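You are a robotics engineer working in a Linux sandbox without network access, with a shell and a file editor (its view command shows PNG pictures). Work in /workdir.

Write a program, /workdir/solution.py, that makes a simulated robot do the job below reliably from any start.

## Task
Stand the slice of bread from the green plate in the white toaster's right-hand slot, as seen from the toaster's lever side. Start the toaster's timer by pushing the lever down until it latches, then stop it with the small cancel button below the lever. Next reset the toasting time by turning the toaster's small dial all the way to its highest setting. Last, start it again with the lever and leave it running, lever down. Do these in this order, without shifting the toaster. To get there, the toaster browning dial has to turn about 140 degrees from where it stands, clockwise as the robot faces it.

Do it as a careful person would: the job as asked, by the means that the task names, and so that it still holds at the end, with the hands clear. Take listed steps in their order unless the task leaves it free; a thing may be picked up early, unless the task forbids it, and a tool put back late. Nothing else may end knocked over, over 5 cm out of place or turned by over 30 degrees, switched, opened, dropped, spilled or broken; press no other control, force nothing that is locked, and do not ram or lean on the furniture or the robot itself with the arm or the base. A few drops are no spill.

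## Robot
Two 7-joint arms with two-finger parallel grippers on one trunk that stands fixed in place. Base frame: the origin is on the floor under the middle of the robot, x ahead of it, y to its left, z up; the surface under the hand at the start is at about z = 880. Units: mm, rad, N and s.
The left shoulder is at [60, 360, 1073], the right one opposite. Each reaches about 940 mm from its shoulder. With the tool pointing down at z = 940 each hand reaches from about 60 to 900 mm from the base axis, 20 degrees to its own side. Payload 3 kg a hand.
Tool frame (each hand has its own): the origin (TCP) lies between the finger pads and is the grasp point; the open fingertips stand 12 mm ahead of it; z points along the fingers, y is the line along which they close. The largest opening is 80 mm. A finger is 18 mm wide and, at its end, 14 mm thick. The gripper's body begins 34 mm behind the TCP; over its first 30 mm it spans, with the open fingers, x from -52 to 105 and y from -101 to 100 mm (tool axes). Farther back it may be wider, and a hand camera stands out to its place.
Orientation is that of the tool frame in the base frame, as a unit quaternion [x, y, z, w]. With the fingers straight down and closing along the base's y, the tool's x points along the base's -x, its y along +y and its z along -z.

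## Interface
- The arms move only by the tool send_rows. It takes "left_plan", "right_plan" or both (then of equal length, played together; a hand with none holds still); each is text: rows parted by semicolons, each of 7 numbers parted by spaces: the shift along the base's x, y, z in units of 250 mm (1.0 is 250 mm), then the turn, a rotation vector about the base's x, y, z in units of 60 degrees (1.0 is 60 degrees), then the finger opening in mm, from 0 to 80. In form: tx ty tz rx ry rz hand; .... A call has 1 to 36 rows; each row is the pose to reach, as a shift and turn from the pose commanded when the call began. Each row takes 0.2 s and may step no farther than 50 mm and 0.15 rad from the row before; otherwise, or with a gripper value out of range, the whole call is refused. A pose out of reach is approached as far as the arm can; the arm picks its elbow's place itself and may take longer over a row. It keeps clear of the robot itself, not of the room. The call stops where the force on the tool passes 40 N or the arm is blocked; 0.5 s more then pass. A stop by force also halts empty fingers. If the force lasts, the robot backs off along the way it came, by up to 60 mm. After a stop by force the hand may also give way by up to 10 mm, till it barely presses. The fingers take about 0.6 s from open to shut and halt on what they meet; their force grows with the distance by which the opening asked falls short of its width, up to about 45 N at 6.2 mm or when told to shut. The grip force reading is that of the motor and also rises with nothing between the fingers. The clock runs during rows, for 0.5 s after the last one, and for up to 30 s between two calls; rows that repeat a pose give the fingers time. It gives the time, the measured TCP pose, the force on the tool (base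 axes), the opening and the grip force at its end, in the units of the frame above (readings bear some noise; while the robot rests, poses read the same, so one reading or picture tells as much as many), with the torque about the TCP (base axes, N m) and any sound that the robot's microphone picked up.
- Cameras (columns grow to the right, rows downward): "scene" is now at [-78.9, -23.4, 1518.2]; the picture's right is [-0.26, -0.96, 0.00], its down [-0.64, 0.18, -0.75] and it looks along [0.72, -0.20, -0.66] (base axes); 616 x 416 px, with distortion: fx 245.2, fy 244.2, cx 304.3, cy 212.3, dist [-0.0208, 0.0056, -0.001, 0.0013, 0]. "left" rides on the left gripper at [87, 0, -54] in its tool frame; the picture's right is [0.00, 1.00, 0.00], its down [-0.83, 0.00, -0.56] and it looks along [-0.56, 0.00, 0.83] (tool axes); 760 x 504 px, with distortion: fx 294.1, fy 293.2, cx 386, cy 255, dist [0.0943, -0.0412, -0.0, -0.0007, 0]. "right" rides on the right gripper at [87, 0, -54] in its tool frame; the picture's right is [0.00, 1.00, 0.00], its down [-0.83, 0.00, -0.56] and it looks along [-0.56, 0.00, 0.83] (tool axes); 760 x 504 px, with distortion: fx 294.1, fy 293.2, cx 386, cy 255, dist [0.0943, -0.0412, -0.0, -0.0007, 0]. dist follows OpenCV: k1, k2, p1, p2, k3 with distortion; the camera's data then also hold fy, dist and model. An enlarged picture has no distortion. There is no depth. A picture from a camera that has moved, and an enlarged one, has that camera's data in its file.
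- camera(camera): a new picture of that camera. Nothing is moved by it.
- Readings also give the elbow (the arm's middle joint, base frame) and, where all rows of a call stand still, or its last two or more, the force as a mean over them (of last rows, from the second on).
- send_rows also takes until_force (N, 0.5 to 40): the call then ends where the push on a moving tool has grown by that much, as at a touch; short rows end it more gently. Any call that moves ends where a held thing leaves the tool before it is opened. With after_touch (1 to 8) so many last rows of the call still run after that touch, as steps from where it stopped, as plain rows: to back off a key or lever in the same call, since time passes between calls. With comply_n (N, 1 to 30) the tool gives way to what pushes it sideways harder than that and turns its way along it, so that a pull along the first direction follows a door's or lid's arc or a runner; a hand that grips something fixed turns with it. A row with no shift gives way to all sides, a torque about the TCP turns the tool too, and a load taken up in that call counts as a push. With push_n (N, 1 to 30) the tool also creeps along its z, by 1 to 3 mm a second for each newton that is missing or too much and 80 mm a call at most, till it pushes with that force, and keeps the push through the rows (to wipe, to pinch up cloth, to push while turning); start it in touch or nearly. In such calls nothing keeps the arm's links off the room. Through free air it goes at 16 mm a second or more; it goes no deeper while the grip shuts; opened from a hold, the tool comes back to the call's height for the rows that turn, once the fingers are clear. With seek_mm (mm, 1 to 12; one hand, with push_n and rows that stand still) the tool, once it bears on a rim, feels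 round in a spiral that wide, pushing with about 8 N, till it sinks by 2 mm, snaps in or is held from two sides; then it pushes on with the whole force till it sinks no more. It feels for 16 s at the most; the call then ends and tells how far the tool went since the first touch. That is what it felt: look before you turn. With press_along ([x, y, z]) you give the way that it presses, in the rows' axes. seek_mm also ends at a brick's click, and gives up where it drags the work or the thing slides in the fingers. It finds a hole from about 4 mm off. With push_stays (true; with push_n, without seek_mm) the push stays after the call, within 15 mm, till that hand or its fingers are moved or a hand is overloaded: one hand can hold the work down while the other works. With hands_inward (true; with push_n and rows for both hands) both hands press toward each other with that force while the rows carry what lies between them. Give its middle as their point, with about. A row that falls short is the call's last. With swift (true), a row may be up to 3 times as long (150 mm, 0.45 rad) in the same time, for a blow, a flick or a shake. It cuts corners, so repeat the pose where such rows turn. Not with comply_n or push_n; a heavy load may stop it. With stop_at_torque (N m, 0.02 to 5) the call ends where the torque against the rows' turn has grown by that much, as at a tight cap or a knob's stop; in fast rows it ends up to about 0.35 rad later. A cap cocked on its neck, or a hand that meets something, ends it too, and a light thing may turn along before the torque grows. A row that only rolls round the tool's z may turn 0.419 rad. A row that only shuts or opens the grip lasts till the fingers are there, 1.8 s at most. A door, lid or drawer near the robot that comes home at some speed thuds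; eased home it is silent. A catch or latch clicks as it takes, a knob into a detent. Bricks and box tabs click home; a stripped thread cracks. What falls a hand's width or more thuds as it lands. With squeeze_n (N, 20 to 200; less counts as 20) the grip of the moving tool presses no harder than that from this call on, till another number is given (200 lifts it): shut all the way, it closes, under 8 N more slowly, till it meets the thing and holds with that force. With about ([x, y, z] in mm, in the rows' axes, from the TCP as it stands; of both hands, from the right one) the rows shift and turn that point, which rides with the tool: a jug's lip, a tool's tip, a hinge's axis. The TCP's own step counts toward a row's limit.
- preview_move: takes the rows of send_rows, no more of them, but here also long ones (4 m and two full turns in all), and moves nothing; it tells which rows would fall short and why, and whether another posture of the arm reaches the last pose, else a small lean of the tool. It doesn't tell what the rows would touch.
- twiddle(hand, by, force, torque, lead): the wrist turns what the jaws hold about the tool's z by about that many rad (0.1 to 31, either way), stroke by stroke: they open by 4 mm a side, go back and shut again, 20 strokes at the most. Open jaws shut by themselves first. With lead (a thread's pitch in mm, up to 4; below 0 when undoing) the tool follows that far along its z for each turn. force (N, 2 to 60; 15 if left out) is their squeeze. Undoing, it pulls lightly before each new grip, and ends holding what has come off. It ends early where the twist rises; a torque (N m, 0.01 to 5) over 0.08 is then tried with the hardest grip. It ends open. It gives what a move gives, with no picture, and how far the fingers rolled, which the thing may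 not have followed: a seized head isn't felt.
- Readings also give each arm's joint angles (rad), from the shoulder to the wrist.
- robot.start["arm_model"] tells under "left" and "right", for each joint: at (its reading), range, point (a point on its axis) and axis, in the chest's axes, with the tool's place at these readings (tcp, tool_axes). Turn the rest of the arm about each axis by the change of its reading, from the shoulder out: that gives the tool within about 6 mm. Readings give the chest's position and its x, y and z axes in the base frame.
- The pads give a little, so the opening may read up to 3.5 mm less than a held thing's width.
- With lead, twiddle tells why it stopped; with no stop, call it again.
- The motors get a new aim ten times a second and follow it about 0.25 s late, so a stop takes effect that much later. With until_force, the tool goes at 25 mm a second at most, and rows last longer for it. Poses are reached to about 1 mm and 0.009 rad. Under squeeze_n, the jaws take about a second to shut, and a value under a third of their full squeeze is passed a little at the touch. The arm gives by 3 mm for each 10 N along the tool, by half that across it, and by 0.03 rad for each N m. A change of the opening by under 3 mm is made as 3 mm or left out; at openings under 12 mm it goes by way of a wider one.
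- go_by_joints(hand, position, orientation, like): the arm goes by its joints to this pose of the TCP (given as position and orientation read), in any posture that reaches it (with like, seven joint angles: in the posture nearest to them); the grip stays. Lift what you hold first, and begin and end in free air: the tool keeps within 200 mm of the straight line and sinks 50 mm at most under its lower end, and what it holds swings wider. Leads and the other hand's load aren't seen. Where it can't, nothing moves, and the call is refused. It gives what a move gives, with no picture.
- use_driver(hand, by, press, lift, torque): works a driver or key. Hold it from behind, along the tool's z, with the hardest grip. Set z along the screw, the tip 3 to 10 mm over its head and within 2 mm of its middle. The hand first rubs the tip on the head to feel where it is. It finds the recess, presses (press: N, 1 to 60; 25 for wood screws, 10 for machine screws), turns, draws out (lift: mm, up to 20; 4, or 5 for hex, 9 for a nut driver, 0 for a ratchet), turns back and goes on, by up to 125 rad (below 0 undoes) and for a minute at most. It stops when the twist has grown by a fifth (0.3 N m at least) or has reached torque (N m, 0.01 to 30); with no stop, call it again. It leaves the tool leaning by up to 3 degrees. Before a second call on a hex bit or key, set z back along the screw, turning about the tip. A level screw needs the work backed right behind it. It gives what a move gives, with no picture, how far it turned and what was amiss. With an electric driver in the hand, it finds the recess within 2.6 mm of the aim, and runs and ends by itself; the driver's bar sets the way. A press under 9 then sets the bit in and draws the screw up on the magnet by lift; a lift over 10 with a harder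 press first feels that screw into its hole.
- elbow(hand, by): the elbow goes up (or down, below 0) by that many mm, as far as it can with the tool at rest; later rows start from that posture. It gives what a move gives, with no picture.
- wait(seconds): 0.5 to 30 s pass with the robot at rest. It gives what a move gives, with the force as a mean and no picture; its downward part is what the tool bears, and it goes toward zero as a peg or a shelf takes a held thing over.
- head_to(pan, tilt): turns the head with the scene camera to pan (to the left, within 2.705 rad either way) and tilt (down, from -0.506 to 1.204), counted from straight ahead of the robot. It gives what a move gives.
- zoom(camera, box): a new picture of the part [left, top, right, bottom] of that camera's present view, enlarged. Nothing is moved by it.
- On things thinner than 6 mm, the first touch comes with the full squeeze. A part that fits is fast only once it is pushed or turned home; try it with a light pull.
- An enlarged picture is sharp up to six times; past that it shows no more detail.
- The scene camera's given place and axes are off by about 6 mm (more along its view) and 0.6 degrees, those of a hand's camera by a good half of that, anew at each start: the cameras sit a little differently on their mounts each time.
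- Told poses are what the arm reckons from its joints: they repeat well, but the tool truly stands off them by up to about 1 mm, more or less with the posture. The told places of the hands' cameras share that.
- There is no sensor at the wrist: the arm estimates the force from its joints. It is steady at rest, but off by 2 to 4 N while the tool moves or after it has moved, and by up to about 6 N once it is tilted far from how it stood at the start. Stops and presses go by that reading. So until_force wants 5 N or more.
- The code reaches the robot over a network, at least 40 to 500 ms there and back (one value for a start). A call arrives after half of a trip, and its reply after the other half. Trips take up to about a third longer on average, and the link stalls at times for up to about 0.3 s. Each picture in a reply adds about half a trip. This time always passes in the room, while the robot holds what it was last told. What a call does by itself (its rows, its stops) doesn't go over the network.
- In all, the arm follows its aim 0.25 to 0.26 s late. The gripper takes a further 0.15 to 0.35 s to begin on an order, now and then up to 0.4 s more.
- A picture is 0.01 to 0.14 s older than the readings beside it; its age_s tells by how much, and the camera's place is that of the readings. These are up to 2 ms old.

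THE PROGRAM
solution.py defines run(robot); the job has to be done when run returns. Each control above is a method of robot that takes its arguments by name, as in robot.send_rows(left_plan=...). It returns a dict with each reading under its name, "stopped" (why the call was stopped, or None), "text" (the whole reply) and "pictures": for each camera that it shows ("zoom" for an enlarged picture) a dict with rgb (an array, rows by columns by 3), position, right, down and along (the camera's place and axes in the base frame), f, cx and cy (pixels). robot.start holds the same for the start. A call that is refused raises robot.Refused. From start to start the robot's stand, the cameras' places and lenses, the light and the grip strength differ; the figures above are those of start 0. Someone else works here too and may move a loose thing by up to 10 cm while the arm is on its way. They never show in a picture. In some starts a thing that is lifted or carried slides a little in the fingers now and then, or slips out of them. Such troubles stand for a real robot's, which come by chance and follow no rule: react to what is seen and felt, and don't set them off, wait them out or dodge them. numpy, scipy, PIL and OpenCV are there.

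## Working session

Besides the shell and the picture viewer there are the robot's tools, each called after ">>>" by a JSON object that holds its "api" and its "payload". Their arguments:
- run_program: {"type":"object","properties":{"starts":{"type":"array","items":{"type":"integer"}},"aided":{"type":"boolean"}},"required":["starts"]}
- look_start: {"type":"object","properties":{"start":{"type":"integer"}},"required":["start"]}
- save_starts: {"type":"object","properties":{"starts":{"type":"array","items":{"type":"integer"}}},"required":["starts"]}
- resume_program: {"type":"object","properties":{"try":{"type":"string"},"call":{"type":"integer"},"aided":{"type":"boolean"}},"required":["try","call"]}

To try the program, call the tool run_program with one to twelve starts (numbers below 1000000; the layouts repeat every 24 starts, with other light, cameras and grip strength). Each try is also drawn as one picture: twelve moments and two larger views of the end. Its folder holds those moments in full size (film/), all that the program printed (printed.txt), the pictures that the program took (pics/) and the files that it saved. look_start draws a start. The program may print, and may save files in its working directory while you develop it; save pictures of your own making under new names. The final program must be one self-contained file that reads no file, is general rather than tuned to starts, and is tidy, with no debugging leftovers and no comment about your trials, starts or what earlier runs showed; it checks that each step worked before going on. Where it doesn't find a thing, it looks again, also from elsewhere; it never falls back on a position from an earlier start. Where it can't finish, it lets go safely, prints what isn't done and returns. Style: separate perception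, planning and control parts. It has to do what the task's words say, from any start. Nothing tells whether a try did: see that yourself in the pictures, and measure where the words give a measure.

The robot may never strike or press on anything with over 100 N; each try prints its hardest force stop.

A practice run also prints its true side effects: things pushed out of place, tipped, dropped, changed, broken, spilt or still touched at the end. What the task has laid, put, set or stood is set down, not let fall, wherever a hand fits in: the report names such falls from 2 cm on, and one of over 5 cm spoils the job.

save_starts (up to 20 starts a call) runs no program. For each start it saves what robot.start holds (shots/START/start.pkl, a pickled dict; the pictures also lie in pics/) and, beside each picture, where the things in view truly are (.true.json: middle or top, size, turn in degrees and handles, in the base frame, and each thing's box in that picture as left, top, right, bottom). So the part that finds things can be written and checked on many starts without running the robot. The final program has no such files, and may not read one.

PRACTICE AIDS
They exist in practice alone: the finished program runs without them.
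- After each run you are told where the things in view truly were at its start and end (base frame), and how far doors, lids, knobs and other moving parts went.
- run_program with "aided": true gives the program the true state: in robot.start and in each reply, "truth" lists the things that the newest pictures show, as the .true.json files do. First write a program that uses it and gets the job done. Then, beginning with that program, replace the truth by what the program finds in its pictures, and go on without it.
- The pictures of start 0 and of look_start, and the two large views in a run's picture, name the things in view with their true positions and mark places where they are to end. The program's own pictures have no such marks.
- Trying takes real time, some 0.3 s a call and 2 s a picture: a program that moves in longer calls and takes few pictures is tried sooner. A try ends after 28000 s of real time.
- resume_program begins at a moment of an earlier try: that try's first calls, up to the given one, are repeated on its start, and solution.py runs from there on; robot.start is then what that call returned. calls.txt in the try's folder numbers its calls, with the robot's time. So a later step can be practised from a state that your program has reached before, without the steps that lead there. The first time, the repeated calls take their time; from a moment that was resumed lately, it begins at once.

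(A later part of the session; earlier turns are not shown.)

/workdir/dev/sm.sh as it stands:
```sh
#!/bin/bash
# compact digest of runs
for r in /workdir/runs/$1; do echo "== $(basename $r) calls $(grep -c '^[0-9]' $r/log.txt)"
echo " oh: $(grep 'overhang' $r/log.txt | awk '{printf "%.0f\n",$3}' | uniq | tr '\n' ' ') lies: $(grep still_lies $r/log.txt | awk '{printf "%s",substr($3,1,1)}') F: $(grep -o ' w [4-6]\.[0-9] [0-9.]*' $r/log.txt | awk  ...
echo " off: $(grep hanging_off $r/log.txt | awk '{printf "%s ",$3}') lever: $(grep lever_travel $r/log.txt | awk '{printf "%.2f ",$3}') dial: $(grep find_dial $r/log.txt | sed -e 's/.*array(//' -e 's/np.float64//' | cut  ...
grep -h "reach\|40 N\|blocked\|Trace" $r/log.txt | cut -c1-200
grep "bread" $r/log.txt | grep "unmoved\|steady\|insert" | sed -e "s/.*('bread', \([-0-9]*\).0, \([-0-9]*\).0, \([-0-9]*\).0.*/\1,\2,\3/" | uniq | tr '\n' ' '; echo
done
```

>>> {"api": "run_program", "payload": {"starts": [100,101,102,103,104,105,106,107]}}

```text
start 100: the program ran to its end; ended at 169 s after 105 calls; force stops 0; side effects: none; picture: runs/019_start100/film.png
truly, at the start (base frame, mm): slice of bread middle [516.0, -59.0, 898.0]; toaster lever middle [771.0, 110.0, 1006.0], slid to -0.0 (shut 0.0, open 76.0); toaster cancel button middle [665.0, 140.0, 918.0], slid to -0.0 (shut 0.0, open 2.0); toaster browning dial middle [661.0, 80.0, 918.0], turned to 100.0 degrees (shut 0.0, open 250.0); little oven temperature dial middle [632.0, 319.0, 1072.0], turned to -0.0 degrees (shut 0.0, open 270.0); little oven timer dial middle [632.0, 319.0, 974.0], turned to 0.0 degrees (shut 0.0, open 270.0); little oven door middle [647.0, 539.0, 1023.0], turned to -0.0 degrees (shut 0.0, open 88.0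); toaster middle [802.0, 110.0, 975.0], turned -90.0 degrees; milk feeding bottle middle [630.0, -250.0, 939.0], turned -90.0 degrees; saffron drawer middle [941.0, 86.0, 1332.0], slid to -0.0 (shut 0.0, open 105.0); argan oil bottle middle [907.0, 446.0, 1510.0], turned -87.0 degrees; painted plate middle [515.0, -60.0, 892.0], turned 90.0 degrees; lamb cube middle [520.0, -338.0, 902.0], turned 110.0 degrees; lamb cube middle [480.0, -360.0, 902.0], turned 130.0 degrees; mace drawer middle [941.0, 86.0, 1432.0], slid to 0.0 (shut 0.0, open 105.0); yoghurt milk glass middle [675.0, -169.0, 911.0], turned 90.0 degrees
truly, at the end (base frame, mm): toaster lever middle [771.0, 110.0, 931.0], slid to 75.4 (shut 0.0, open 76.0); toaster cancel button middle [665.0, 140.0, 918.0], slid to -0.0 (shut 0.0, open 2.0); toaster browning dial middle [662.0, 80.0, 918.0], turned to 250.0 degrees (shut 0.0, open 250.0); little oven temperature dial middle [632.0, 319.0, 1072.0], turned to -0.0 degrees (shut 0.0, open 270.0); little oven timer dial middle [632.0, 319.0, 974.0], turned to 0.0 degrees (shut 0.0, open 270.0); painted plate middle [515.0, -60.0, 892.0], turned 90.0 degrees; toaster middle [802.0, 110.0, 975.0], turned -90.0 degrees; lamb cube middle [520.0, -382.0, 902.0], turned 90.0 degrees; lamb cube middle [520.0, -338.0, 902.0], turned 110.0 degrees; lamb cube middle [480.0, -360.0, 902.0], turned 130.0 degrees; milk feeding bottle middle [630.0, -250.0, 939.0], turned -90.0 degrees; painted plate middle [505.0, -360.0, 892.0], turned 90.0 degrees; yoghurt milk glass middle [675.0, -169.0, 911.0], turned 90.0 degrees; painted plate middle [580.0, -580.0, 892.0], turned 90.0 degrees; mincer crank middle [352.0, -580.0, 938.0], turned to -0.0 degrees (shut 0.0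, open 360.0); mastic drawer middle [941.0, -414.0, 1332.0], slid to -0.0 (shut 0.0, open 105.0)
truly, parts that move: toaster lever slides from 0 (shut) to 76 (open) mm: -0 at the start, -0 to 75.5 on the way, 75.4 at the end; toaster cancel button slides from 0 (shut) to 2 (open) mm: -0 at the start, -0 to 1.7 on the way, -0 at the end; toaster browning dial turns from 0 (shut) to 250 (open) degrees: 100 at the start, 100 to 250 on the way, 250 at the end; little oven temperature dial turns from 0 (shut) to 270 (open) degrees: -0 at the start, -0 to -0 on the way, -0 at the end; little oven timer dial turns from 0 (shut) to 270 (open) degrees: 0 at the start, 0 to 0 on the way, 0 at the end; little oven door turns from 0 (shut) to 88 (open) degrees: -0 at the start, -0 to -0 on the way, -0 at the end; saffron drawer slides from 0 (shut) to 105 (open) mm: -0 at the start, -0 to -0 on the way, -0 at the end; mace drawer slides from 0 (shut) to 105 (open) mm: 0 at the start, 0 to 0 on the way, 0 at the end
Done: the slice is in the right slot and the toaster runs at its highest setting.

start 101: the program ran to its end; ended at 214 s after 103 calls; force stops 0; side effects: none; picture: runs/019_start101/film.png
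truly, at the start (base frame, mm): slice of bread middle [516.0, -109.0, 898.0]; toaster lever middle [771.0, 60.0, 1006.0], slid to -0.0 (shut 0.0, open 76.0); toaster cancel button middle [665.0, 90.0, 918.0], slid to -0.0 (shut 0.0, open 2.0); toaster browning dial middle [662.0, 30.0, 918.0], turned to 100.0 degrees (shut 0.0, open 250.0); little oven temperature dial middle [633.0, 269.0, 1072.0], turned to -0.0 degrees (shut 0.0, open 270.0); little oven timer dial middle [633.0, 269.0, 974.0], turned to 0.0 degrees (shut 0.0, open 270.0); thyme drawer middle [941.0, -264.0, 1332.0], slid to -0.0 (shut 0.0, open 105.0); bay drawer middle [941.0, -164.0, 1332.0], slid to -0.0 (shut 0.0, open 105.0); milk feeding bottle middle [630.0, -300.0, 939.0], turned -90.0 degrees; nigella drawer middle [941.0, -264.0, 1432.0], slid to 0.0 (shut 0.0, open 105.0); fenugreek drawer middle [941.0, -164.0, 1432.0], slid to 0.0 (shut 0.0, open 105.0); yoghurt maker cover middle [840.0, -210.0, 994.0], turned -90.0 degrees; little oven door middle [647.0, 489.0, 1023.0], turned to -0.0 degrees (shut 0.0, open 88.0); yoghurt milk glass middle [675.0, -219.0, 911.0], turned 90.0 degrees; clove drawer middle [941.0, -64.0, 1332.0], slid to -0.0 (shut 0.0, open 105.0); lamb cube middle [520.0, -388.0, 902.0], turned 110.0 degrees
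truly, at the end (base frame, mm): toaster lever middle [771.0, 60.0, 931.0], slid to 75.4 (shut 0.0, open 76.0); toaster cancel button middle [665.0, 90.0, 918.0], slid to -0.0 (shut 0.0, open 2.0); toaster browning dial middle [662.0, 30.0, 918.0], turned to 250.0 degrees (shut 0.0, open 250.0); little oven timer dial middle [633.0, 269.0, 974.0], turned to 0.0 degrees (shut 0.0, open 270.0); painted plate middle [515.0, -110.0, 892.0], turned 90.0 degrees; milk feeding bottle middle [630.0, -300.0, 939.0], turned -90.0 degrees; toaster middle [802.0, 60.0, 975.0], turned -90.0 degrees; lamb cube middle [520.0, -388.0, 902.0], turned 110.0 degrees; lamb cube middle [520.0, -432.0, 902.0], turned 90.0 degrees; lamb cube middle [480.0, -410.0, 902.0], turned 130.0 degrees; painted plate middle [505.0, -410.0, 892.0], turned 90.0 degrees; yoghurt milk glass middle [675.0, -219.0, 911.0], turned 90.0 degrees; fennel drawer middle [941.0, -364.0, 1332.0], slid to -0.0 (shut 0.0, open 105.0); yoghurt maker cover middle [840.0, -210.0, 994.0], turned -90.0 degrees; yoghurt maker button middle [741.0, -210.0, 896.0], slid to -0.0 (shut 0.0, open 3.0); mastic drawer middle [941.0, -464.0, 1332.0], slid to -0.0 (shut 0.0, open 105.0)
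truly, parts that move: toaster lever slides from 0 (shut) to 76 (open) mm: -0 at the start, -0 to 75.5 on the way, 75.4 at the end; toaster cancel button slides from 0 (shut) to 2 (open) mm: -0 at the start, -0 to 1.5 on the way, -0 at the end; toaster browning dial turns from 0 (shut) to 250 (open) degrees: 100 at the start, 99.9 to 250 on the way, 250 at the end; little oven temperature dial turns from 0 (shut) to 270 (open) degrees: -0 at the start, -0 to -0 on the way, -0 at the end; little oven timer dial turns from 0 (shut) to 270 (open) degrees: 0 at the start, 0 to 0 on the way, 0 at the end; thyme drawer slides from 0 (shut) to 105 (open) mm: -0 at the start, -0 to -0 on the way, -0 at the end; bay drawer slides from 0 (shut) to 105 (open) mm: -0 at the start, -0 to -0 on the way, -0 at the end; nigella drawer slides from 0 (shut) to 105 (open) mm: 0 at the start, 0 to 0 on the way, 0 at the end
Done: the slice is in the right slot and the toaster runs at its highest setting.

start 102: the program ran to its end; ended at 180 s after 112 calls; force stops 0; side effects: none; picture: runs/019_start102/film.png
truly, at the start (base frame, mm): slice of bread middle [566.0, -109.0, 898.0]; toaster lever middle [821.0, 60.0, 1006.0], slid to -0.0 (shut 0.0, open 76.0); toaster cancel button middle [715.0, 90.0, 918.0], slid to -0.0 (shut 0.0, open 2.0); toaster browning dial middle [712.0, 30.0, 918.0], turned to 100.0 degrees (shut 0.0, open 250.0); little oven temperature dial middle [683.0, 269.0, 1072.0], turned to -0.0 degrees (shut 0.0, open 270.0); little oven timer dial middle [683.0, 269.0, 974.0], turned to 0.0 degrees (shut 0.0, open 270.0); little oven door middle [697.0, 489.0, 1023.0], turned to -0.0 degrees (shut 0.0, open 88.0); painted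 plate middle [565.0, -110.0, 892.0], turned 90.0 degrees
truly, at the end (base frame, mm): toaster lever middle [821.0, 61.0, 931.0], slid to 75.4 (shut 0.0, open 76.0); toaster cancel button middle [715.0, 91.0, 918.0], slid to -0.0 (shut 0.0, open 2.0); toaster browning dial middle [711.0, 31.0, 918.0], turned to 250.0 degrees (shut 0.0, open 250.0); little oven temperature dial middle [683.0, 269.0, 1072.0], turned to -0.0 degrees (shut 0.0, open 270.0); little oven timer dial middle [683.0, 269.0, 974.0], turned to 0.0 degrees (shut 0.0, open 270.0); painted plate middle [565.0, -110.0, 892.0], turned 90.0 degrees; toaster middle [852.0, 61.0, 975.0], turned -90.0 degrees; lamb cube middle [530.0, -410.0, 902.0], turned 130.0 degrees; lamb cube middle [570.0, -388.0, 902.0], turned 110.0 degrees; lamb cube middle [570.0, -432.0, 902.0], turned 90.0 degrees; milk feeding bottle middle [680.0, -300.0, 939.0], turned -90.0 degrees; painted plate middle [555.0, -410.0, 892.0], turned 90.0 degrees; yoghurt milk glass middle [725.0, -219.0, 911.0], turned 90.0 degrees; mincer crank middle [402.0, -630.0, 938.0], turned to -0.0 degrees (shut 0.0, open 360.0); yoghurt maker button middle [791.0, -210.0, 896.0], slid to -0.0 (shut 0.0, open 3.0); painted plate middle [630.0, -630.0, 892.0], turned 90.0 degrees
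truly, parts that move: toaster lever slides from 0 (shut) to 76 (open) mm: -0 at the start, -0 to 75.7 on the way, 75.4 at the end; toaster cancel button slides from 0 (shut) to 2 (open) mm: -0 at the start, -0 to 1 on the way, -0 at the end; toaster browning dial turns from 0 (shut) to 250 (open) degrees: 100 at the start, 100 to 250 on the way, 250 at the end; little oven temperature dial turns from 0 (shut) to 270 (open) degrees: -0 at the start, -0 to -0 on the way, -0 at the end; little oven timer dial turns from 0 (shut) to 270 (open) degrees: 0 at the start, 0 to 0 on the way, 0 at the end; little oven door turns from 0 (shut) to 88 (open) degrees: -0 at the start, -0 to -0 on the way, -0 at the end; mincer crank turns from 0 (shut) to 360 (open) degrees: -0 at the start, -0 to -0 on the way, -0 at the end; saffron drawer slides from 0 (shut) to 105 (open) mm: -0 at the start, -0 to -0 on the way, -0 at the end
Done: the slice is in the right slot and the toaster runs at its highest setting.

start 103: the program ran to its end; ended at 192 s after 103 calls; force stops 0; side effects: none; picture: runs/019_start103/film.png
truly, at the start (base frame, mm): slice of bread middle [516.0, -59.0, 898.0]; toaster lever middle [771.0, 110.0, 1006.0], slid to -0.0 (shut 0.0, open 76.0); toaster cancel button middle [665.0, 140.0, 918.0], slid to -0.0 (shut 0.0, open 2.0); toaster browning dial middle [661.0, 80.0, 918.0], turned to 100.0 degrees (shut 0.0, open 250.0); little oven temperature dial middle [632.0, 319.0, 1072.0], turned to -0.0 degrees (shut 0.0, open 270.0); little oven timer dial middle [632.0, 319.0, 974.0], turned to 0.0 degrees (shut 0.0, open 270.0); bay drawer middle [941.0, -114.0, 1332.0], slid to -0.0 (shut 0.0, open 105.0); little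 oven door middle [647.0, 539.0, 1023.0], turned to -0.0 degrees (shut 0.0, open 88.0); milk feeding bottle middle [630.0, -250.0, 939.0], turned -90.0 degrees; fenugreek drawer middle [941.0, -114.0, 1432.0], slid to 0.0 (shut 0.0, open 105.0); nigella drawer middle [941.0, -214.0, 1432.0], slid to 0.0 (shut 0.0, open 105.0); toaster middle [802.0, 110.0, 975.0], turned -90.0 degrees; clove drawer middle [941.0, -14.0, 1332.0], slid to -0.0 (shut 0.0, open 105.0); yoghurt milk glass middle [675.0, -169.0, 911.0], turned 90.0 degrees; yoghurt maker cover middle [840.0, -160.0, 994.0], turned -90.0 degrees; rosebud drawer middle [941.0, -14.0, 1432.0], slid to 0.0 (shut 0.0, open 105.0)
truly, at the end (base frame, mm): toaster lever middle [771.0, 111.0, 931.0], slid to 75.4 (shut 0.0, open 76.0); toaster cancel button middle [665.0, 141.0, 918.0], slid to -0.0 (shut 0.0, open 2.0); toaster browning dial middle [661.0, 81.0, 918.0], turned to 250.0 degrees (shut 0.0, open 250.0); little oven temperature dial middle [632.0, 319.0, 1072.0], turned to -0.0 degrees (shut 0.0, open 270.0); little oven timer dial middle [632.0, 319.0, 974.0], turned to 0.0 degrees (shut 0.0, open 270.0); painted plate middle [515.0, -60.0, 892.0], turned 90.0 degrees; toaster middle [802.0, 111.0, 975.0], turned -90.0 degrees; lamb cube middle [520.0, -382.0, 902.0], turned 90.0 degrees; lamb cube middle [520.0, -338.0, 902.0], turned 110.0 degrees; lamb cube middle [480.0, -360.0, 902.0], turned 130.0 degrees; milk feeding bottle middle [630.0, -250.0, 939.0], turned -90.0 degrees; painted plate middle [505.0, -360.0, 892.0], turned 90.0 degrees; yoghurt milk glass middle [675.0, -169.0, 911.0], turned 90.0 degrees; painted plate middle [580.0, -580.0, 892.0], turned 90.0 degrees; mincer crank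 middle [352.0, -580.0, 938.0], turned to -0.0 degrees (shut 0.0, open 360.0); mastic drawer middle [941.0, -414.0, 1332.0], slid to -0.0 (shut 0.0, open 105.0)
truly, parts that move: toaster lever slides from 0 (shut) to 76 (open) mm: -0 at the start, -0 to 75.8 on the way, 75.4 at the end; toaster cancel button slides from 0 (shut) to 2 (open) mm: -0 at the start, -0 to 2 on the way, -0 at the end; toaster browning dial turns from 0 (shut) to 250 (open) degrees: 100 at the start, 100 to 250 on the way, 250 at the end; little oven temperature dial turns from 0 (shut) to 270 (open) degrees: -0 at the start, -0 to -0 on the way, -0 at the end; little oven timer dial turns from 0 (shut) to 270 (open) degrees: 0 at the start, 0 to 0 on the way, 0 at the end; bay drawer slides from 0 (shut) to 105 (open) mm: -0 at the start, -0 to -0 on the way, -0 at the end; little oven door turns from 0 (shut) to 88 (open) degrees: -0 at the start, -0 to -0 on the way, -0 at the end; fenugreek drawer slides from 0 (shut) to 105 (open) mm: 0 at the start, 0 to 0 on the way, 0 at the end
Done: the slice is in the right slot and the toaster runs at its highest setting.

start 104: the program ran to its end; ended at 190 s after 103 calls; force stops 0; side effects: none; picture: runs/019_start104/film.png
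truly, at the start (base frame, mm): slice of bread middle [516.0, -110.0, 898.0]; toaster lever middle [771.0, 60.0, 1006.0], slid to -0.0 (shut 0.0, open 76.0); toaster cancel button middle [665.0, 90.0, 918.0], slid to -0.0 (shut 0.0, open 2.0); toaster browning dial middle [662.0, 30.0, 918.0], turned to 100.0 degrees (shut 0.0, open 250.0); little oven temperature dial middle [633.0, 269.0, 1072.0], turned to -0.0 degrees (shut 0.0, open 270.0); little oven door middle [647.0, 489.0, 1023.0], turned to -0.0 degrees (shut 0.0, open 88.0); little oven timer dial middle [633.0, 269.0, 974.0], turned to 0.0 degrees (shut 0.0, open 270.0); milk feeding bottle middle [630.0, -300.0, 939.0], turned -90.0 degrees; bay drawer middle [941.0, -164.0, 1332.0], slid to -0.0 (shut 0.0, open 105.0); yoghurt milk glass middle [675.0, -219.0, 911.0], turned 90.0 degrees; thyme drawer middle [941.0, -264.0, 1332.0], slid to -0.0 (shut 0.0, open 105.0); painted plate middle [515.0, -110.0, 892.0], turned 90.0 degrees; yoghurt maker cover middle [840.0, -210.0, 994.0], turned -90.0 degrees; argan oil bottle middle [907.0, 395.0, 1510.0], turned -87.0 degrees; clove drawer middle [941.0, -64.0, 1332.0], slid to -0.0 (shut 0.0, open 105.0); fenugreek drawer middle [941.0, -164.0, 1432.0], slid to 0.0 (shut 0.0, open 105.0)
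truly, at the end (base frame, mm): toaster lever middle [771.0, 60.0, 931.0], slid to 75.4 (shut 0.0, open 76.0); toaster cancel button middle [665.0, 90.0, 918.0], slid to -0.0 (shut 0.0, open 2.0); toaster browning dial middle [661.0, 30.0, 918.0], turned to 249.9 degrees (shut 0.0, open 250.0); little oven timer dial middle [633.0, 269.0, 974.0], turned to 0.0 degrees (shut 0.0, open 270.0); painted plate middle [515.0, -110.0, 892.0], turned 90.0 degrees; milk feeding bottle middle [630.0, -300.0, 939.0], turned -90.0 degrees; toaster middle [802.0, 60.0, 975.0], turned -90.0 degrees; lamb cube middle [520.0, -388.0, 902.0], turned 110.0 degrees; lamb cube middle [520.0, -432.0, 902.0], turned 90.0 degrees; lamb cube middle [480.0, -410.0, 902.0], turned 130.0 degrees; painted plate middle [505.0, -410.0, 892.0], turned 90.0 degrees; yoghurt milk glass middle [675.0, -219.0, 911.0], turned 90.0 degrees; fennel drawer middle [941.0, -364.0, 1332.0], slid to -0.0 (shut 0.0, open 105.0); yoghurt maker cover middle [840.0, -210.0, 994.0], turned -90.0 degrees; mastic drawer middle [941.0, -464.0, 1332.0], slid to -0.0 (shut 0.0, open 105.0); yoghurt maker button middle [741.0, -210.0, 896.0], slid to -0.0 (shut 0.0, open 3.0)
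truly, parts that move: toaster lever slides from 0 (shut) to 76 (open) mm: -0 at the start, -0 to 75.6 on the way, 75.4 at the end; toaster cancel button slides from 0 (shut) to 2 (open) mm: -0 at the start, -0 to 2 on the way, -0 at the end; toaster browning dial turns from 0 (shut) to 250 (open) degrees: 100 at the start, 100 to 250 on the way, 249.9 at the end; little oven temperature dial turns from 0 (shut) to 270 (open) degrees: -0 at the start, -0 to -0 on the way, -0 at the end; little oven door turns from 0 (shut) to 88 (open) degrees: -0 at the start, -0 to -0 on the way, -0 at the end; little oven timer dial turns from 0 (shut) to 270 (open) degrees: 0 at the start, 0 to 0 on the way, 0 at the end; bay drawer slides from 0 (shut) to 105 (open) mm: -0 at the start, -0 to -0 on the way, -0 at the end; thyme drawer slides from 0 (shut) to 105 (open) mm: -0 at the start, -0 to -0 on the way, -0 at the end
Done: the slice is in the right slot and the toaster runs at its highest setting.

start 105: the program ran to its end; ended at 174 s after 103 calls; force stops 0; side effects: none; picture: runs/019_start105/film.png
truly, at the start (base frame, mm): slice of bread middle [516.0, -60.0, 898.0]; toaster lever middle [771.0, 110.0, 1006.0], slid to -0.0 (shut 0.0, open 76.0); toaster cancel button middle [665.0, 140.0, 918.0], slid to -0.0 (shut 0.0, open 2.0); toaster browning dial middle [662.0, 80.0, 918.0], turned to 100.0 degrees (shut 0.0, open 250.0); little oven temperature dial middle [633.0, 319.0, 1072.0], turned to -0.0 degrees (shut 0.0, open 270.0); milk feeding bottle middle [630.0, -250.0, 939.0], turned -90.0 degrees; painted plate middle [515.0, -60.0, 892.0], turned 90.0 degrees; yoghurt milk glass middle [675.0, -169.0, 911.0], turned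 90.0 degrees; little oven timer dial middle [633.0, 319.0, 974.0], turned to 0.0 degrees (shut 0.0, open 270.0); lamb cube middle [520.0, -338.0, 902.0], turned 110.0 degrees; lamb cube middle [480.0, -360.0, 902.0], turned 130.0 degrees; lamb cube middle [520.0, -382.0, 902.0], turned 90.0 degrees; painted plate middle [505.0, -360.0, 892.0], turned 90.0 degrees; yoghurt maker cover middle [840.0, -160.0, 994.0], turned -90.0 degrees; thyme drawer middle [941.0, -214.0, 1332.0], slid to -0.0 (shut 0.0, open 105.0); bay drawer middle [941.0, -114.0, 1332.0], slid to -0.0 (shut 0.0, open 105.0)
truly, at the end (base frame, mm): toaster lever middle [771.0, 110.0, 931.0], slid to 75.4 (shut 0.0, open 76.0); toaster cancel button middle [665.0, 140.0, 918.0], slid to -0.0 (shut 0.0, open 2.0); toaster browning dial middle [661.0, 80.0, 918.0], turned to 249.9 degrees (shut 0.0, open 250.0); little oven temperature dial middle [633.0, 319.0, 1072.0], turned to -0.0 degrees (shut 0.0, open 270.0); little oven timer dial middle [633.0, 319.0, 974.0], turned to 0.0 degrees (shut 0.0, open 270.0); painted plate middle [515.0, -60.0, 892.0], turned 90.0 degrees; toaster middle [802.0, 110.0, 975.0], turned -90.0 degrees; lamb cube middle [520.0, -382.0, 902.0], turned 90.0 degrees; lamb cube middle [520.0, -338.0, 902.0], turned 110.0 degrees; lamb cube middle [480.0, -360.0, 902.0], turned 130.0 degrees; milk feeding bottle middle [630.0, -250.0, 939.0], turned -90.0 degrees; painted plate middle [505.0, -360.0, 892.0], turned 90.0 degrees; yoghurt milk glass middle [675.0, -169.0, 911.0], turned 90.0 degrees; painted plate middle [580.0, -580.0, 892.0], turned 90.0 degrees; mincer crank middle [351.0, -580.0, 938.0], turned to -0.0 degrees (shut 0.0, open 360.0); mastic drawer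 middle [941.0, -414.0, 1332.0], slid to -0.0 (shut 0.0, open 105.0)
truly, parts that move: toaster lever slides from 0 (shut) to 76 (open) mm: -0 at the start, -0 to 75.7 on the way, 75.4 at the end; toaster cancel button slides from 0 (shut) to 2 (open) mm: -0 at the start, -0 to 1.6 on the way, -0 at the end; toaster browning dial turns from 0 (shut) to 250 (open) degrees: 100 at the start, 100 to 250 on the way, 249.9 at the end; little oven temperature dial turns from 0 (shut) to 270 (open) degrees: -0 at the start, -0 to -0 on the way, -0 at the end; little oven timer dial turns from 0 (shut) to 270 (open) degrees: 0 at the start, 0 to 0 on the way, 0 at the end; thyme drawer slides from 0 (shut) to 105 (open) mm: -0 at the start, -0 to -0 on the way, -0 at the end; bay drawer slides from 0 (shut) to 105 (open) mm: -0 at the start, -0 to -0 on the way, -0 at the end; mincer crank turns from 0 (shut) to 360 (open) degrees: -0 at the start, -0 to -0 on the way, -0 at the end
Done: the slice is in the right slot and the toaster runs at its highest setting.

start 106: the program ran to its end; ended at 172 s after 107 calls; force stops 0; side effects: none; picture: runs/019_start106/film.png
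truly, at the start (base frame, mm): slice of bread middle [516.0, -109.0, 898.0]; toaster lever middle [771.0, 60.0, 1006.0], slid to -0.0 (shut 0.0, open 76.0); toaster cancel button middle [665.0, 90.0, 918.0], slid to -0.0 (shut 0.0, open 2.0); toaster browning dial middle [662.0, 30.0, 918.0], turned to 100.0 degrees (shut 0.0, open 250.0); little oven temperature dial middle [633.0, 269.0, 1072.0], turned to -0.0 degrees (shut 0.0, open 270.0); little oven timer dial middle [633.0, 269.0, 974.0], turned to 0.0 degrees (shut 0.0, open 270.0); thyme drawer middle [941.0, -264.0, 1332.0], slid to -0.0 (shut 0.0, open 105.0); bay drawer middle [941.0, -164.0, 1332.0], slid to -0.0 (shut 0.0, open 105.0); milk feeding bottle middle [630.0, -300.0, 939.0], turned -90.0 degrees; nigella drawer middle [941.0, -264.0, 1432.0], slid to 0.0 (shut 0.0, open 105.0); yoghurt maker cover middle [840.0, -210.0, 994.0], turned -90.0 degrees; fenugreek drawer middle [941.0, -164.0, 1432.0], slid to 0.0 (shut 0.0, open 105.0); clove drawer middle [941.0, -64.0, 1332.0], slid to -0.0 (shut 0.0, open 105.0); little oven door middle [647.0, 489.0, 1023.0], turned to -0.0 degrees (shut 0.0, open 88.0); yoghurt milk glass middle [675.0, -219.0, 911.0], turned 90.0 degrees; mastic drawer middle [941.0, -464.0, 1332.0], slid to -0.0 (shut 0.0, open 105.0)
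truly, at the end (base frame, mm): toaster lever middle [771.0, 60.0, 931.0], slid to 75.4 (shut 0.0, open 76.0); toaster cancel button middle [665.0, 90.0, 918.0], slid to -0.0 (shut 0.0, open 2.0); toaster browning dial middle [661.0, 30.0, 918.0], turned to 249.9 degrees (shut 0.0, open 250.0); little oven temperature dial middle [633.0, 269.0, 1072.0], turned to -0.0 degrees (shut 0.0, open 270.0); little oven timer dial middle [633.0, 269.0, 974.0], turned to 0.0 degrees (shut 0.0, open 270.0); painted plate middle [515.0, -110.0, 892.0], turned 90.0 degrees; milk feeding bottle middle [630.0, -300.0, 939.0], turned -90.0 degrees; toaster middle [802.0, 60.0, 975.0], turned -90.0 degrees; lamb cube middle [520.0, -388.0, 902.0], turned 110.0 degrees; lamb cube middle [520.0, -432.0, 902.0], turned 90.0 degrees; lamb cube middle [480.0, -410.0, 902.0], turned 130.0 degrees; painted plate middle [505.0, -410.0, 892.0], turned 90.0 degrees; yoghurt milk glass middle [675.0, -219.0, 911.0], turned 90.0 degrees; fennel drawer middle [941.0, -364.0, 1332.0], slid to -0.0 (shut 0.0, open 105.0); yoghurt maker cover middle [840.0, -210.0, 994.0], turned -90.0 degrees; yoghurt maker button middle [741.0, -210.0, 896.0], slid to -0.0 (shut 0.0, open 3.0)
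truly, parts that move: toaster lever slides from 0 (shut) to 76 (open) mm: -0 at the start, -0 to 75.5 on the way, 75.4 at the end; toaster cancel button slides from 0 (shut) to 2 (open) mm: -0 at the start, -0 to 1 on the way, -0 at the end; toaster browning dial turns from 0 (shut) to 250 (open) degrees: 100 at the start, 100 to 250 on the way, 249.9 at the end; little oven temperature dial turns from 0 (shut) to 270 (open) degrees: -0 at the start, -0 to -0 on the way, -0 at the end; little oven timer dial turns from 0 (shut) to 270 (open) degrees: 0 at the start, 0 to 0 on the way, 0 at the end; thyme drawer slides from 0 (shut) to 105 (open) mm: -0 at the start, -0 to -0 on the way, -0 at the end; bay drawer slides from 0 (shut) to 105 (open) mm: -0 at the start, -0 to -0 on the way, -0 at the end; nigella drawer slides from 0 (shut) to 105 (open) mm: 0 at the start, 0 to 0 on the way, 0 at the end
Done: the slice is in the right slot and the toaster runs at its highest setting.

start 107: the program ran to its end; ended at 171 s after 103 calls; force stops 0; side effects: none; picture: runs/019_start107/film.png
truly, at the start (base frame, mm): slice of bread middle [516.0, -59.0, 898.0]; toaster lever middle [771.0, 110.0, 1006.0], slid to -0.0 (shut 0.0, open 76.0); toaster cancel button middle [665.0, 140.0, 918.0], slid to -0.0 (shut 0.0, open 2.0); toaster browning dial middle [661.0, 80.0, 918.0], turned to 100.0 degrees (shut 0.0, open 250.0); little oven temperature dial middle [632.0, 319.0, 1072.0], turned to -0.0 degrees (shut 0.0, open 270.0); little oven timer dial middle [632.0, 319.0, 974.0], turned to 0.0 degrees (shut 0.0, open 270.0); bay drawer middle [941.0, -114.0, 1332.0], slid to -0.0 (shut 0.0, open 105.0); milk feeding bottle middle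 [630.0, -250.0, 939.0], turned -90.0 degrees; fenugreek drawer middle [941.0, -114.0, 1432.0], slid to 0.0 (shut 0.0, open 105.0); clove drawer middle [941.0, -14.0, 1332.0], slid to -0.0 (shut 0.0, open 105.0); yoghurt milk glass middle [675.0, -169.0, 911.0], turned 90.0 degrees; painted plate middle [515.0, -60.0, 892.0], turned 90.0 degrees; yoghurt maker cover middle [840.0, -160.0, 994.0], turned -90.0 degrees; little oven door middle [647.0, 539.0, 1023.0], turned to -0.0 degrees (shut 0.0, open 88.0); rosebud drawer middle [941.0, -14.0, 1432.0], slid to 0.0 (shut 0.0, open 105.0); saffron drawer middle [941.0, 86.0, 1332.0], slid to -0.0 (shut 0.0, open 105.0)
truly, at the end (base frame, mm): toaster lever middle [771.0, 111.0, 931.0], slid to 75.4 (shut 0.0, open 76.0); toaster cancel button middle [665.0, 141.0, 918.0], slid to -0.0 (shut 0.0, open 2.0); toaster browning dial middle [661.0, 81.0, 918.0], turned to 250.0 degrees (shut 0.0, open 250.0); little oven temperature dial middle [632.0, 319.0, 1072.0], turned to -0.0 degrees (shut 0.0, open 270.0); little oven timer dial middle [632.0, 319.0, 974.0], turned to 0.0 degrees (shut 0.0, open 270.0); painted plate middle [515.0, -60.0, 892.0], turned 90.0 degrees; toaster middle [802.0, 111.0, 975.0], turned -90.0 degrees; lamb cube middle [520.0, -382.0, 902.0], turned 90.0 degrees; lamb cube middle [520.0, -338.0, 902.0], turned 110.0 degrees; lamb cube middle [480.0, -360.0, 902.0], turned 130.0 degrees; milk feeding bottle middle [630.0, -250.0, 939.0], turned -90.0 degrees; painted plate middle [505.0, -360.0, 892.0], turned 90.0 degrees; yoghurt milk glass middle [675.0, -169.0, 911.0], turned 90.0 degrees; painted plate middle [580.0, -580.0, 892.0], turned 90.0 degrees; mincer crank middle [352.0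, -580.0, 938.0], turned to -0.0 degrees (shut 0.0, open 360.0); mastic drawer middle [941.0, -414.0, 1332.0], slid to -0.0 (shut 0.0, open 105.0)
truly, parts that move: toaster lever slides from 0 (shut) to 76 (open) mm: -0 at the start, -0 to 75.7 on the way, 75.4 at the end; toaster cancel button slides from 0 (shut) to 2 (open) mm: -0 at the start, -0 to 2 on the way, -0 at the end; toaster browning dial turns from 0 (shut) to 250 (open) degrees: 100 at the start, 100 to 250 on the way, 250 at the end; little oven temperature dial turns from 0 (shut) to 270 (open) degrees: -0 at the start, -0 to -0 on the way, -0 at the end; little oven timer dial turns from 0 (shut) to 270 (open) degrees: 0 at the start, 0 to 0 on the way, 0 at the end; bay drawer slides from 0 (shut) to 105 (open) mm: -0 at the start, -0 to -0 on the way, -0 at the end; fenugreek drawer slides from 0 (shut) to 105 (open) mm: 0 at the start, 0 to 0 on the way, 0 at the end; clove drawer slides from 0 (shut) to 105 (open) mm: -0 at the start, -0 to -0 on the way, -0 at the end
Done: the slice is in the right slot and the toaster runs at its highest setting.
```

```bash
cd /workdir; cp -r src src_019; dev/sm.sh '019*' | cut -c1-260
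```

```text
== 019_start100 calls 105
 oh: -56 31  lies: TTT F: 3.7 3.2 2.1 2.3 2.4 3.3 2.8 3.0  pads: 
 off: -1.0 -5.0 -1.0 -2.0 -5.0  lever: 1.03 0.07 1.04  dial: [656.9,  81.1, 916.6]), (99.4629 [656.9,  80.5, 916.6]), (249.623  heard: pop, click click click  slots: [665.4 109.4] 0.2;[664.7 109.6] -0.3;[664.5 110.9] -0.5;
66 turn_dial elbo left 1 t 114.1 [577.8, 109.0, 991.7] F [1.6, 1.2, -1.8] w 79.9 0.0  left hand out of reach, approached as far as the arm can: row 1 1229.1 [0.379, -0.478] 0.08

== 019_start101 calls 103
 oh: -53 28  lies: TTT F: 4.1 2.8 2.5 2.8 2.8 2.7 3.1 2.6  pads: 
 off: -1.0 -1.0 -3.0  lever: 1.04 0.07 1.03  dial: [656.7,  30.1, 916.2]), (100.734 [656.6,  29.2, 916.3]), (250.164  heard: pop, click click click  slots: [664.6  61.1] -0.3;[665.2  62.2] -1.3;[665.   61.7] -1.1;

== 019_start102 calls 112
 oh: -53 15 31  lies: TTTT F: 4.4 3.2 2.6 2.5 2.7 2.7 1.9 2.1  pads: 
 off: -4.0 0.0 -3.0 -1.5 -4.0  lever: 1.03 0.05 1.01  dial: [708. ,  30.4, 917.8]), (99.7233 [708. ,  30.8, 918. ]), (249.174  heard: click, click click click  slots: [715.8  60.4] 0.2;[715.3  59.7] -0.2;[717.2  48.3] 3.5;

== 019_start103 calls 103
 oh: -55 28  lies: TTT F: 3.6 1.0 1.3 1.7 1.7 1.7 1.0 1.3  pads: 
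 off: -1.0 -2.0 -1.5  lever: 1.01 0.04 1.03  dial: [657.1,  81. , 917.7]), (99.4799 [657.1,  82.2, 917.6]), (249.325  heard: pop, click click click  slots: [665.  109.2] 0.3;[665.4 109.3] -0.3;[665.3 109.7] -0.1;
64 turn_dial elbo left 1 t 126.5 [578.6, 109.0, 992.3] F [1.6, -2.4, 0.4] w 80.1 0.1  left hand out of reach, approached as far as the arm can: row 1 1229.0 [0.379, -0.475] 0.12

== 019_start104 calls 103
 oh: -53 28  lies: TTT F: 4.5 3.7 2.5 2.7 2.6 2.9 3.3 3.0  pads: 
 off: -0.5 -1.5 -1.0  lever: 1.03 0.05 1.03  dial: [656.8,  30.2, 917.2]), (100.403 [656.8,  30.1, 917.1]), (249.950  heard: pop, click click click  slots: [666.9  59.4] -0.0;[667.7  60. ] -0.8;[667.9  60.7] -1.0;

== 019_start105 calls 103
 oh: -57 30  lies: TTT F: 4.0 2.9 2.4 2.6 2.4 2.5 2.5 2.7  pads: 
 off: -2.0 -3.0 -5.5  lever: 1.01 0.04 1.01  dial: [657.2,  80.4, 918.1]), (100.322 [657.2,  81.1, 918.4]), (249.729  heard: pop, click click click  slots: [666.1 110.6] 0.1;[666.7 109.5] 0.2;[665.8 110.8] 0.0;

== 019_start106 calls 107
 oh: -53 29  lies: TTT F: 4.2 3.4 2.5 2.8 3.1 2.6 2.3 2.6  pads: 
 off: 0.5 -2.5 0.5 -2.0 0.0 -2.0 -3.0  lever: 1.01 0.05 1.03  dial: [657.9,  30.3, 917.6]), (99.8212 [657.9,  30.6, 917.4]), (249.478  heard: pop, click click click  slots: [666.7  60.9] -0.2;[667.9  60.6] -0.5;[668.5  48.6] 3.2;

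== 019_start107 calls 103
 oh: -55 30  lies: TTT F: 4.1 3.0 2.2 2.0 2.7 2.5 2.0 2.7  pads: 
 off: -3.5 -2.0 -4.5  lever: 1.04 0.07 1.03  dial: [656.6,  80.6, 916.2]), (100.003 [656.6,  81.5, 916. ]), (249.636  heard: pop, click click click  slots: [664.5 109.4] 0.2;[665.5 109.5] -0.4;[664.8 108.8] -0.2;
64 turn_dial elbo left 1 t 113.9 [577.9, 110.0, 991.1] F [0.4, -0.7, 0.6] w 80.0 0.0  left hand out of reach, approached as far as the arm can: row 1 1231.1 [0.375, -0.48] -0.08
```

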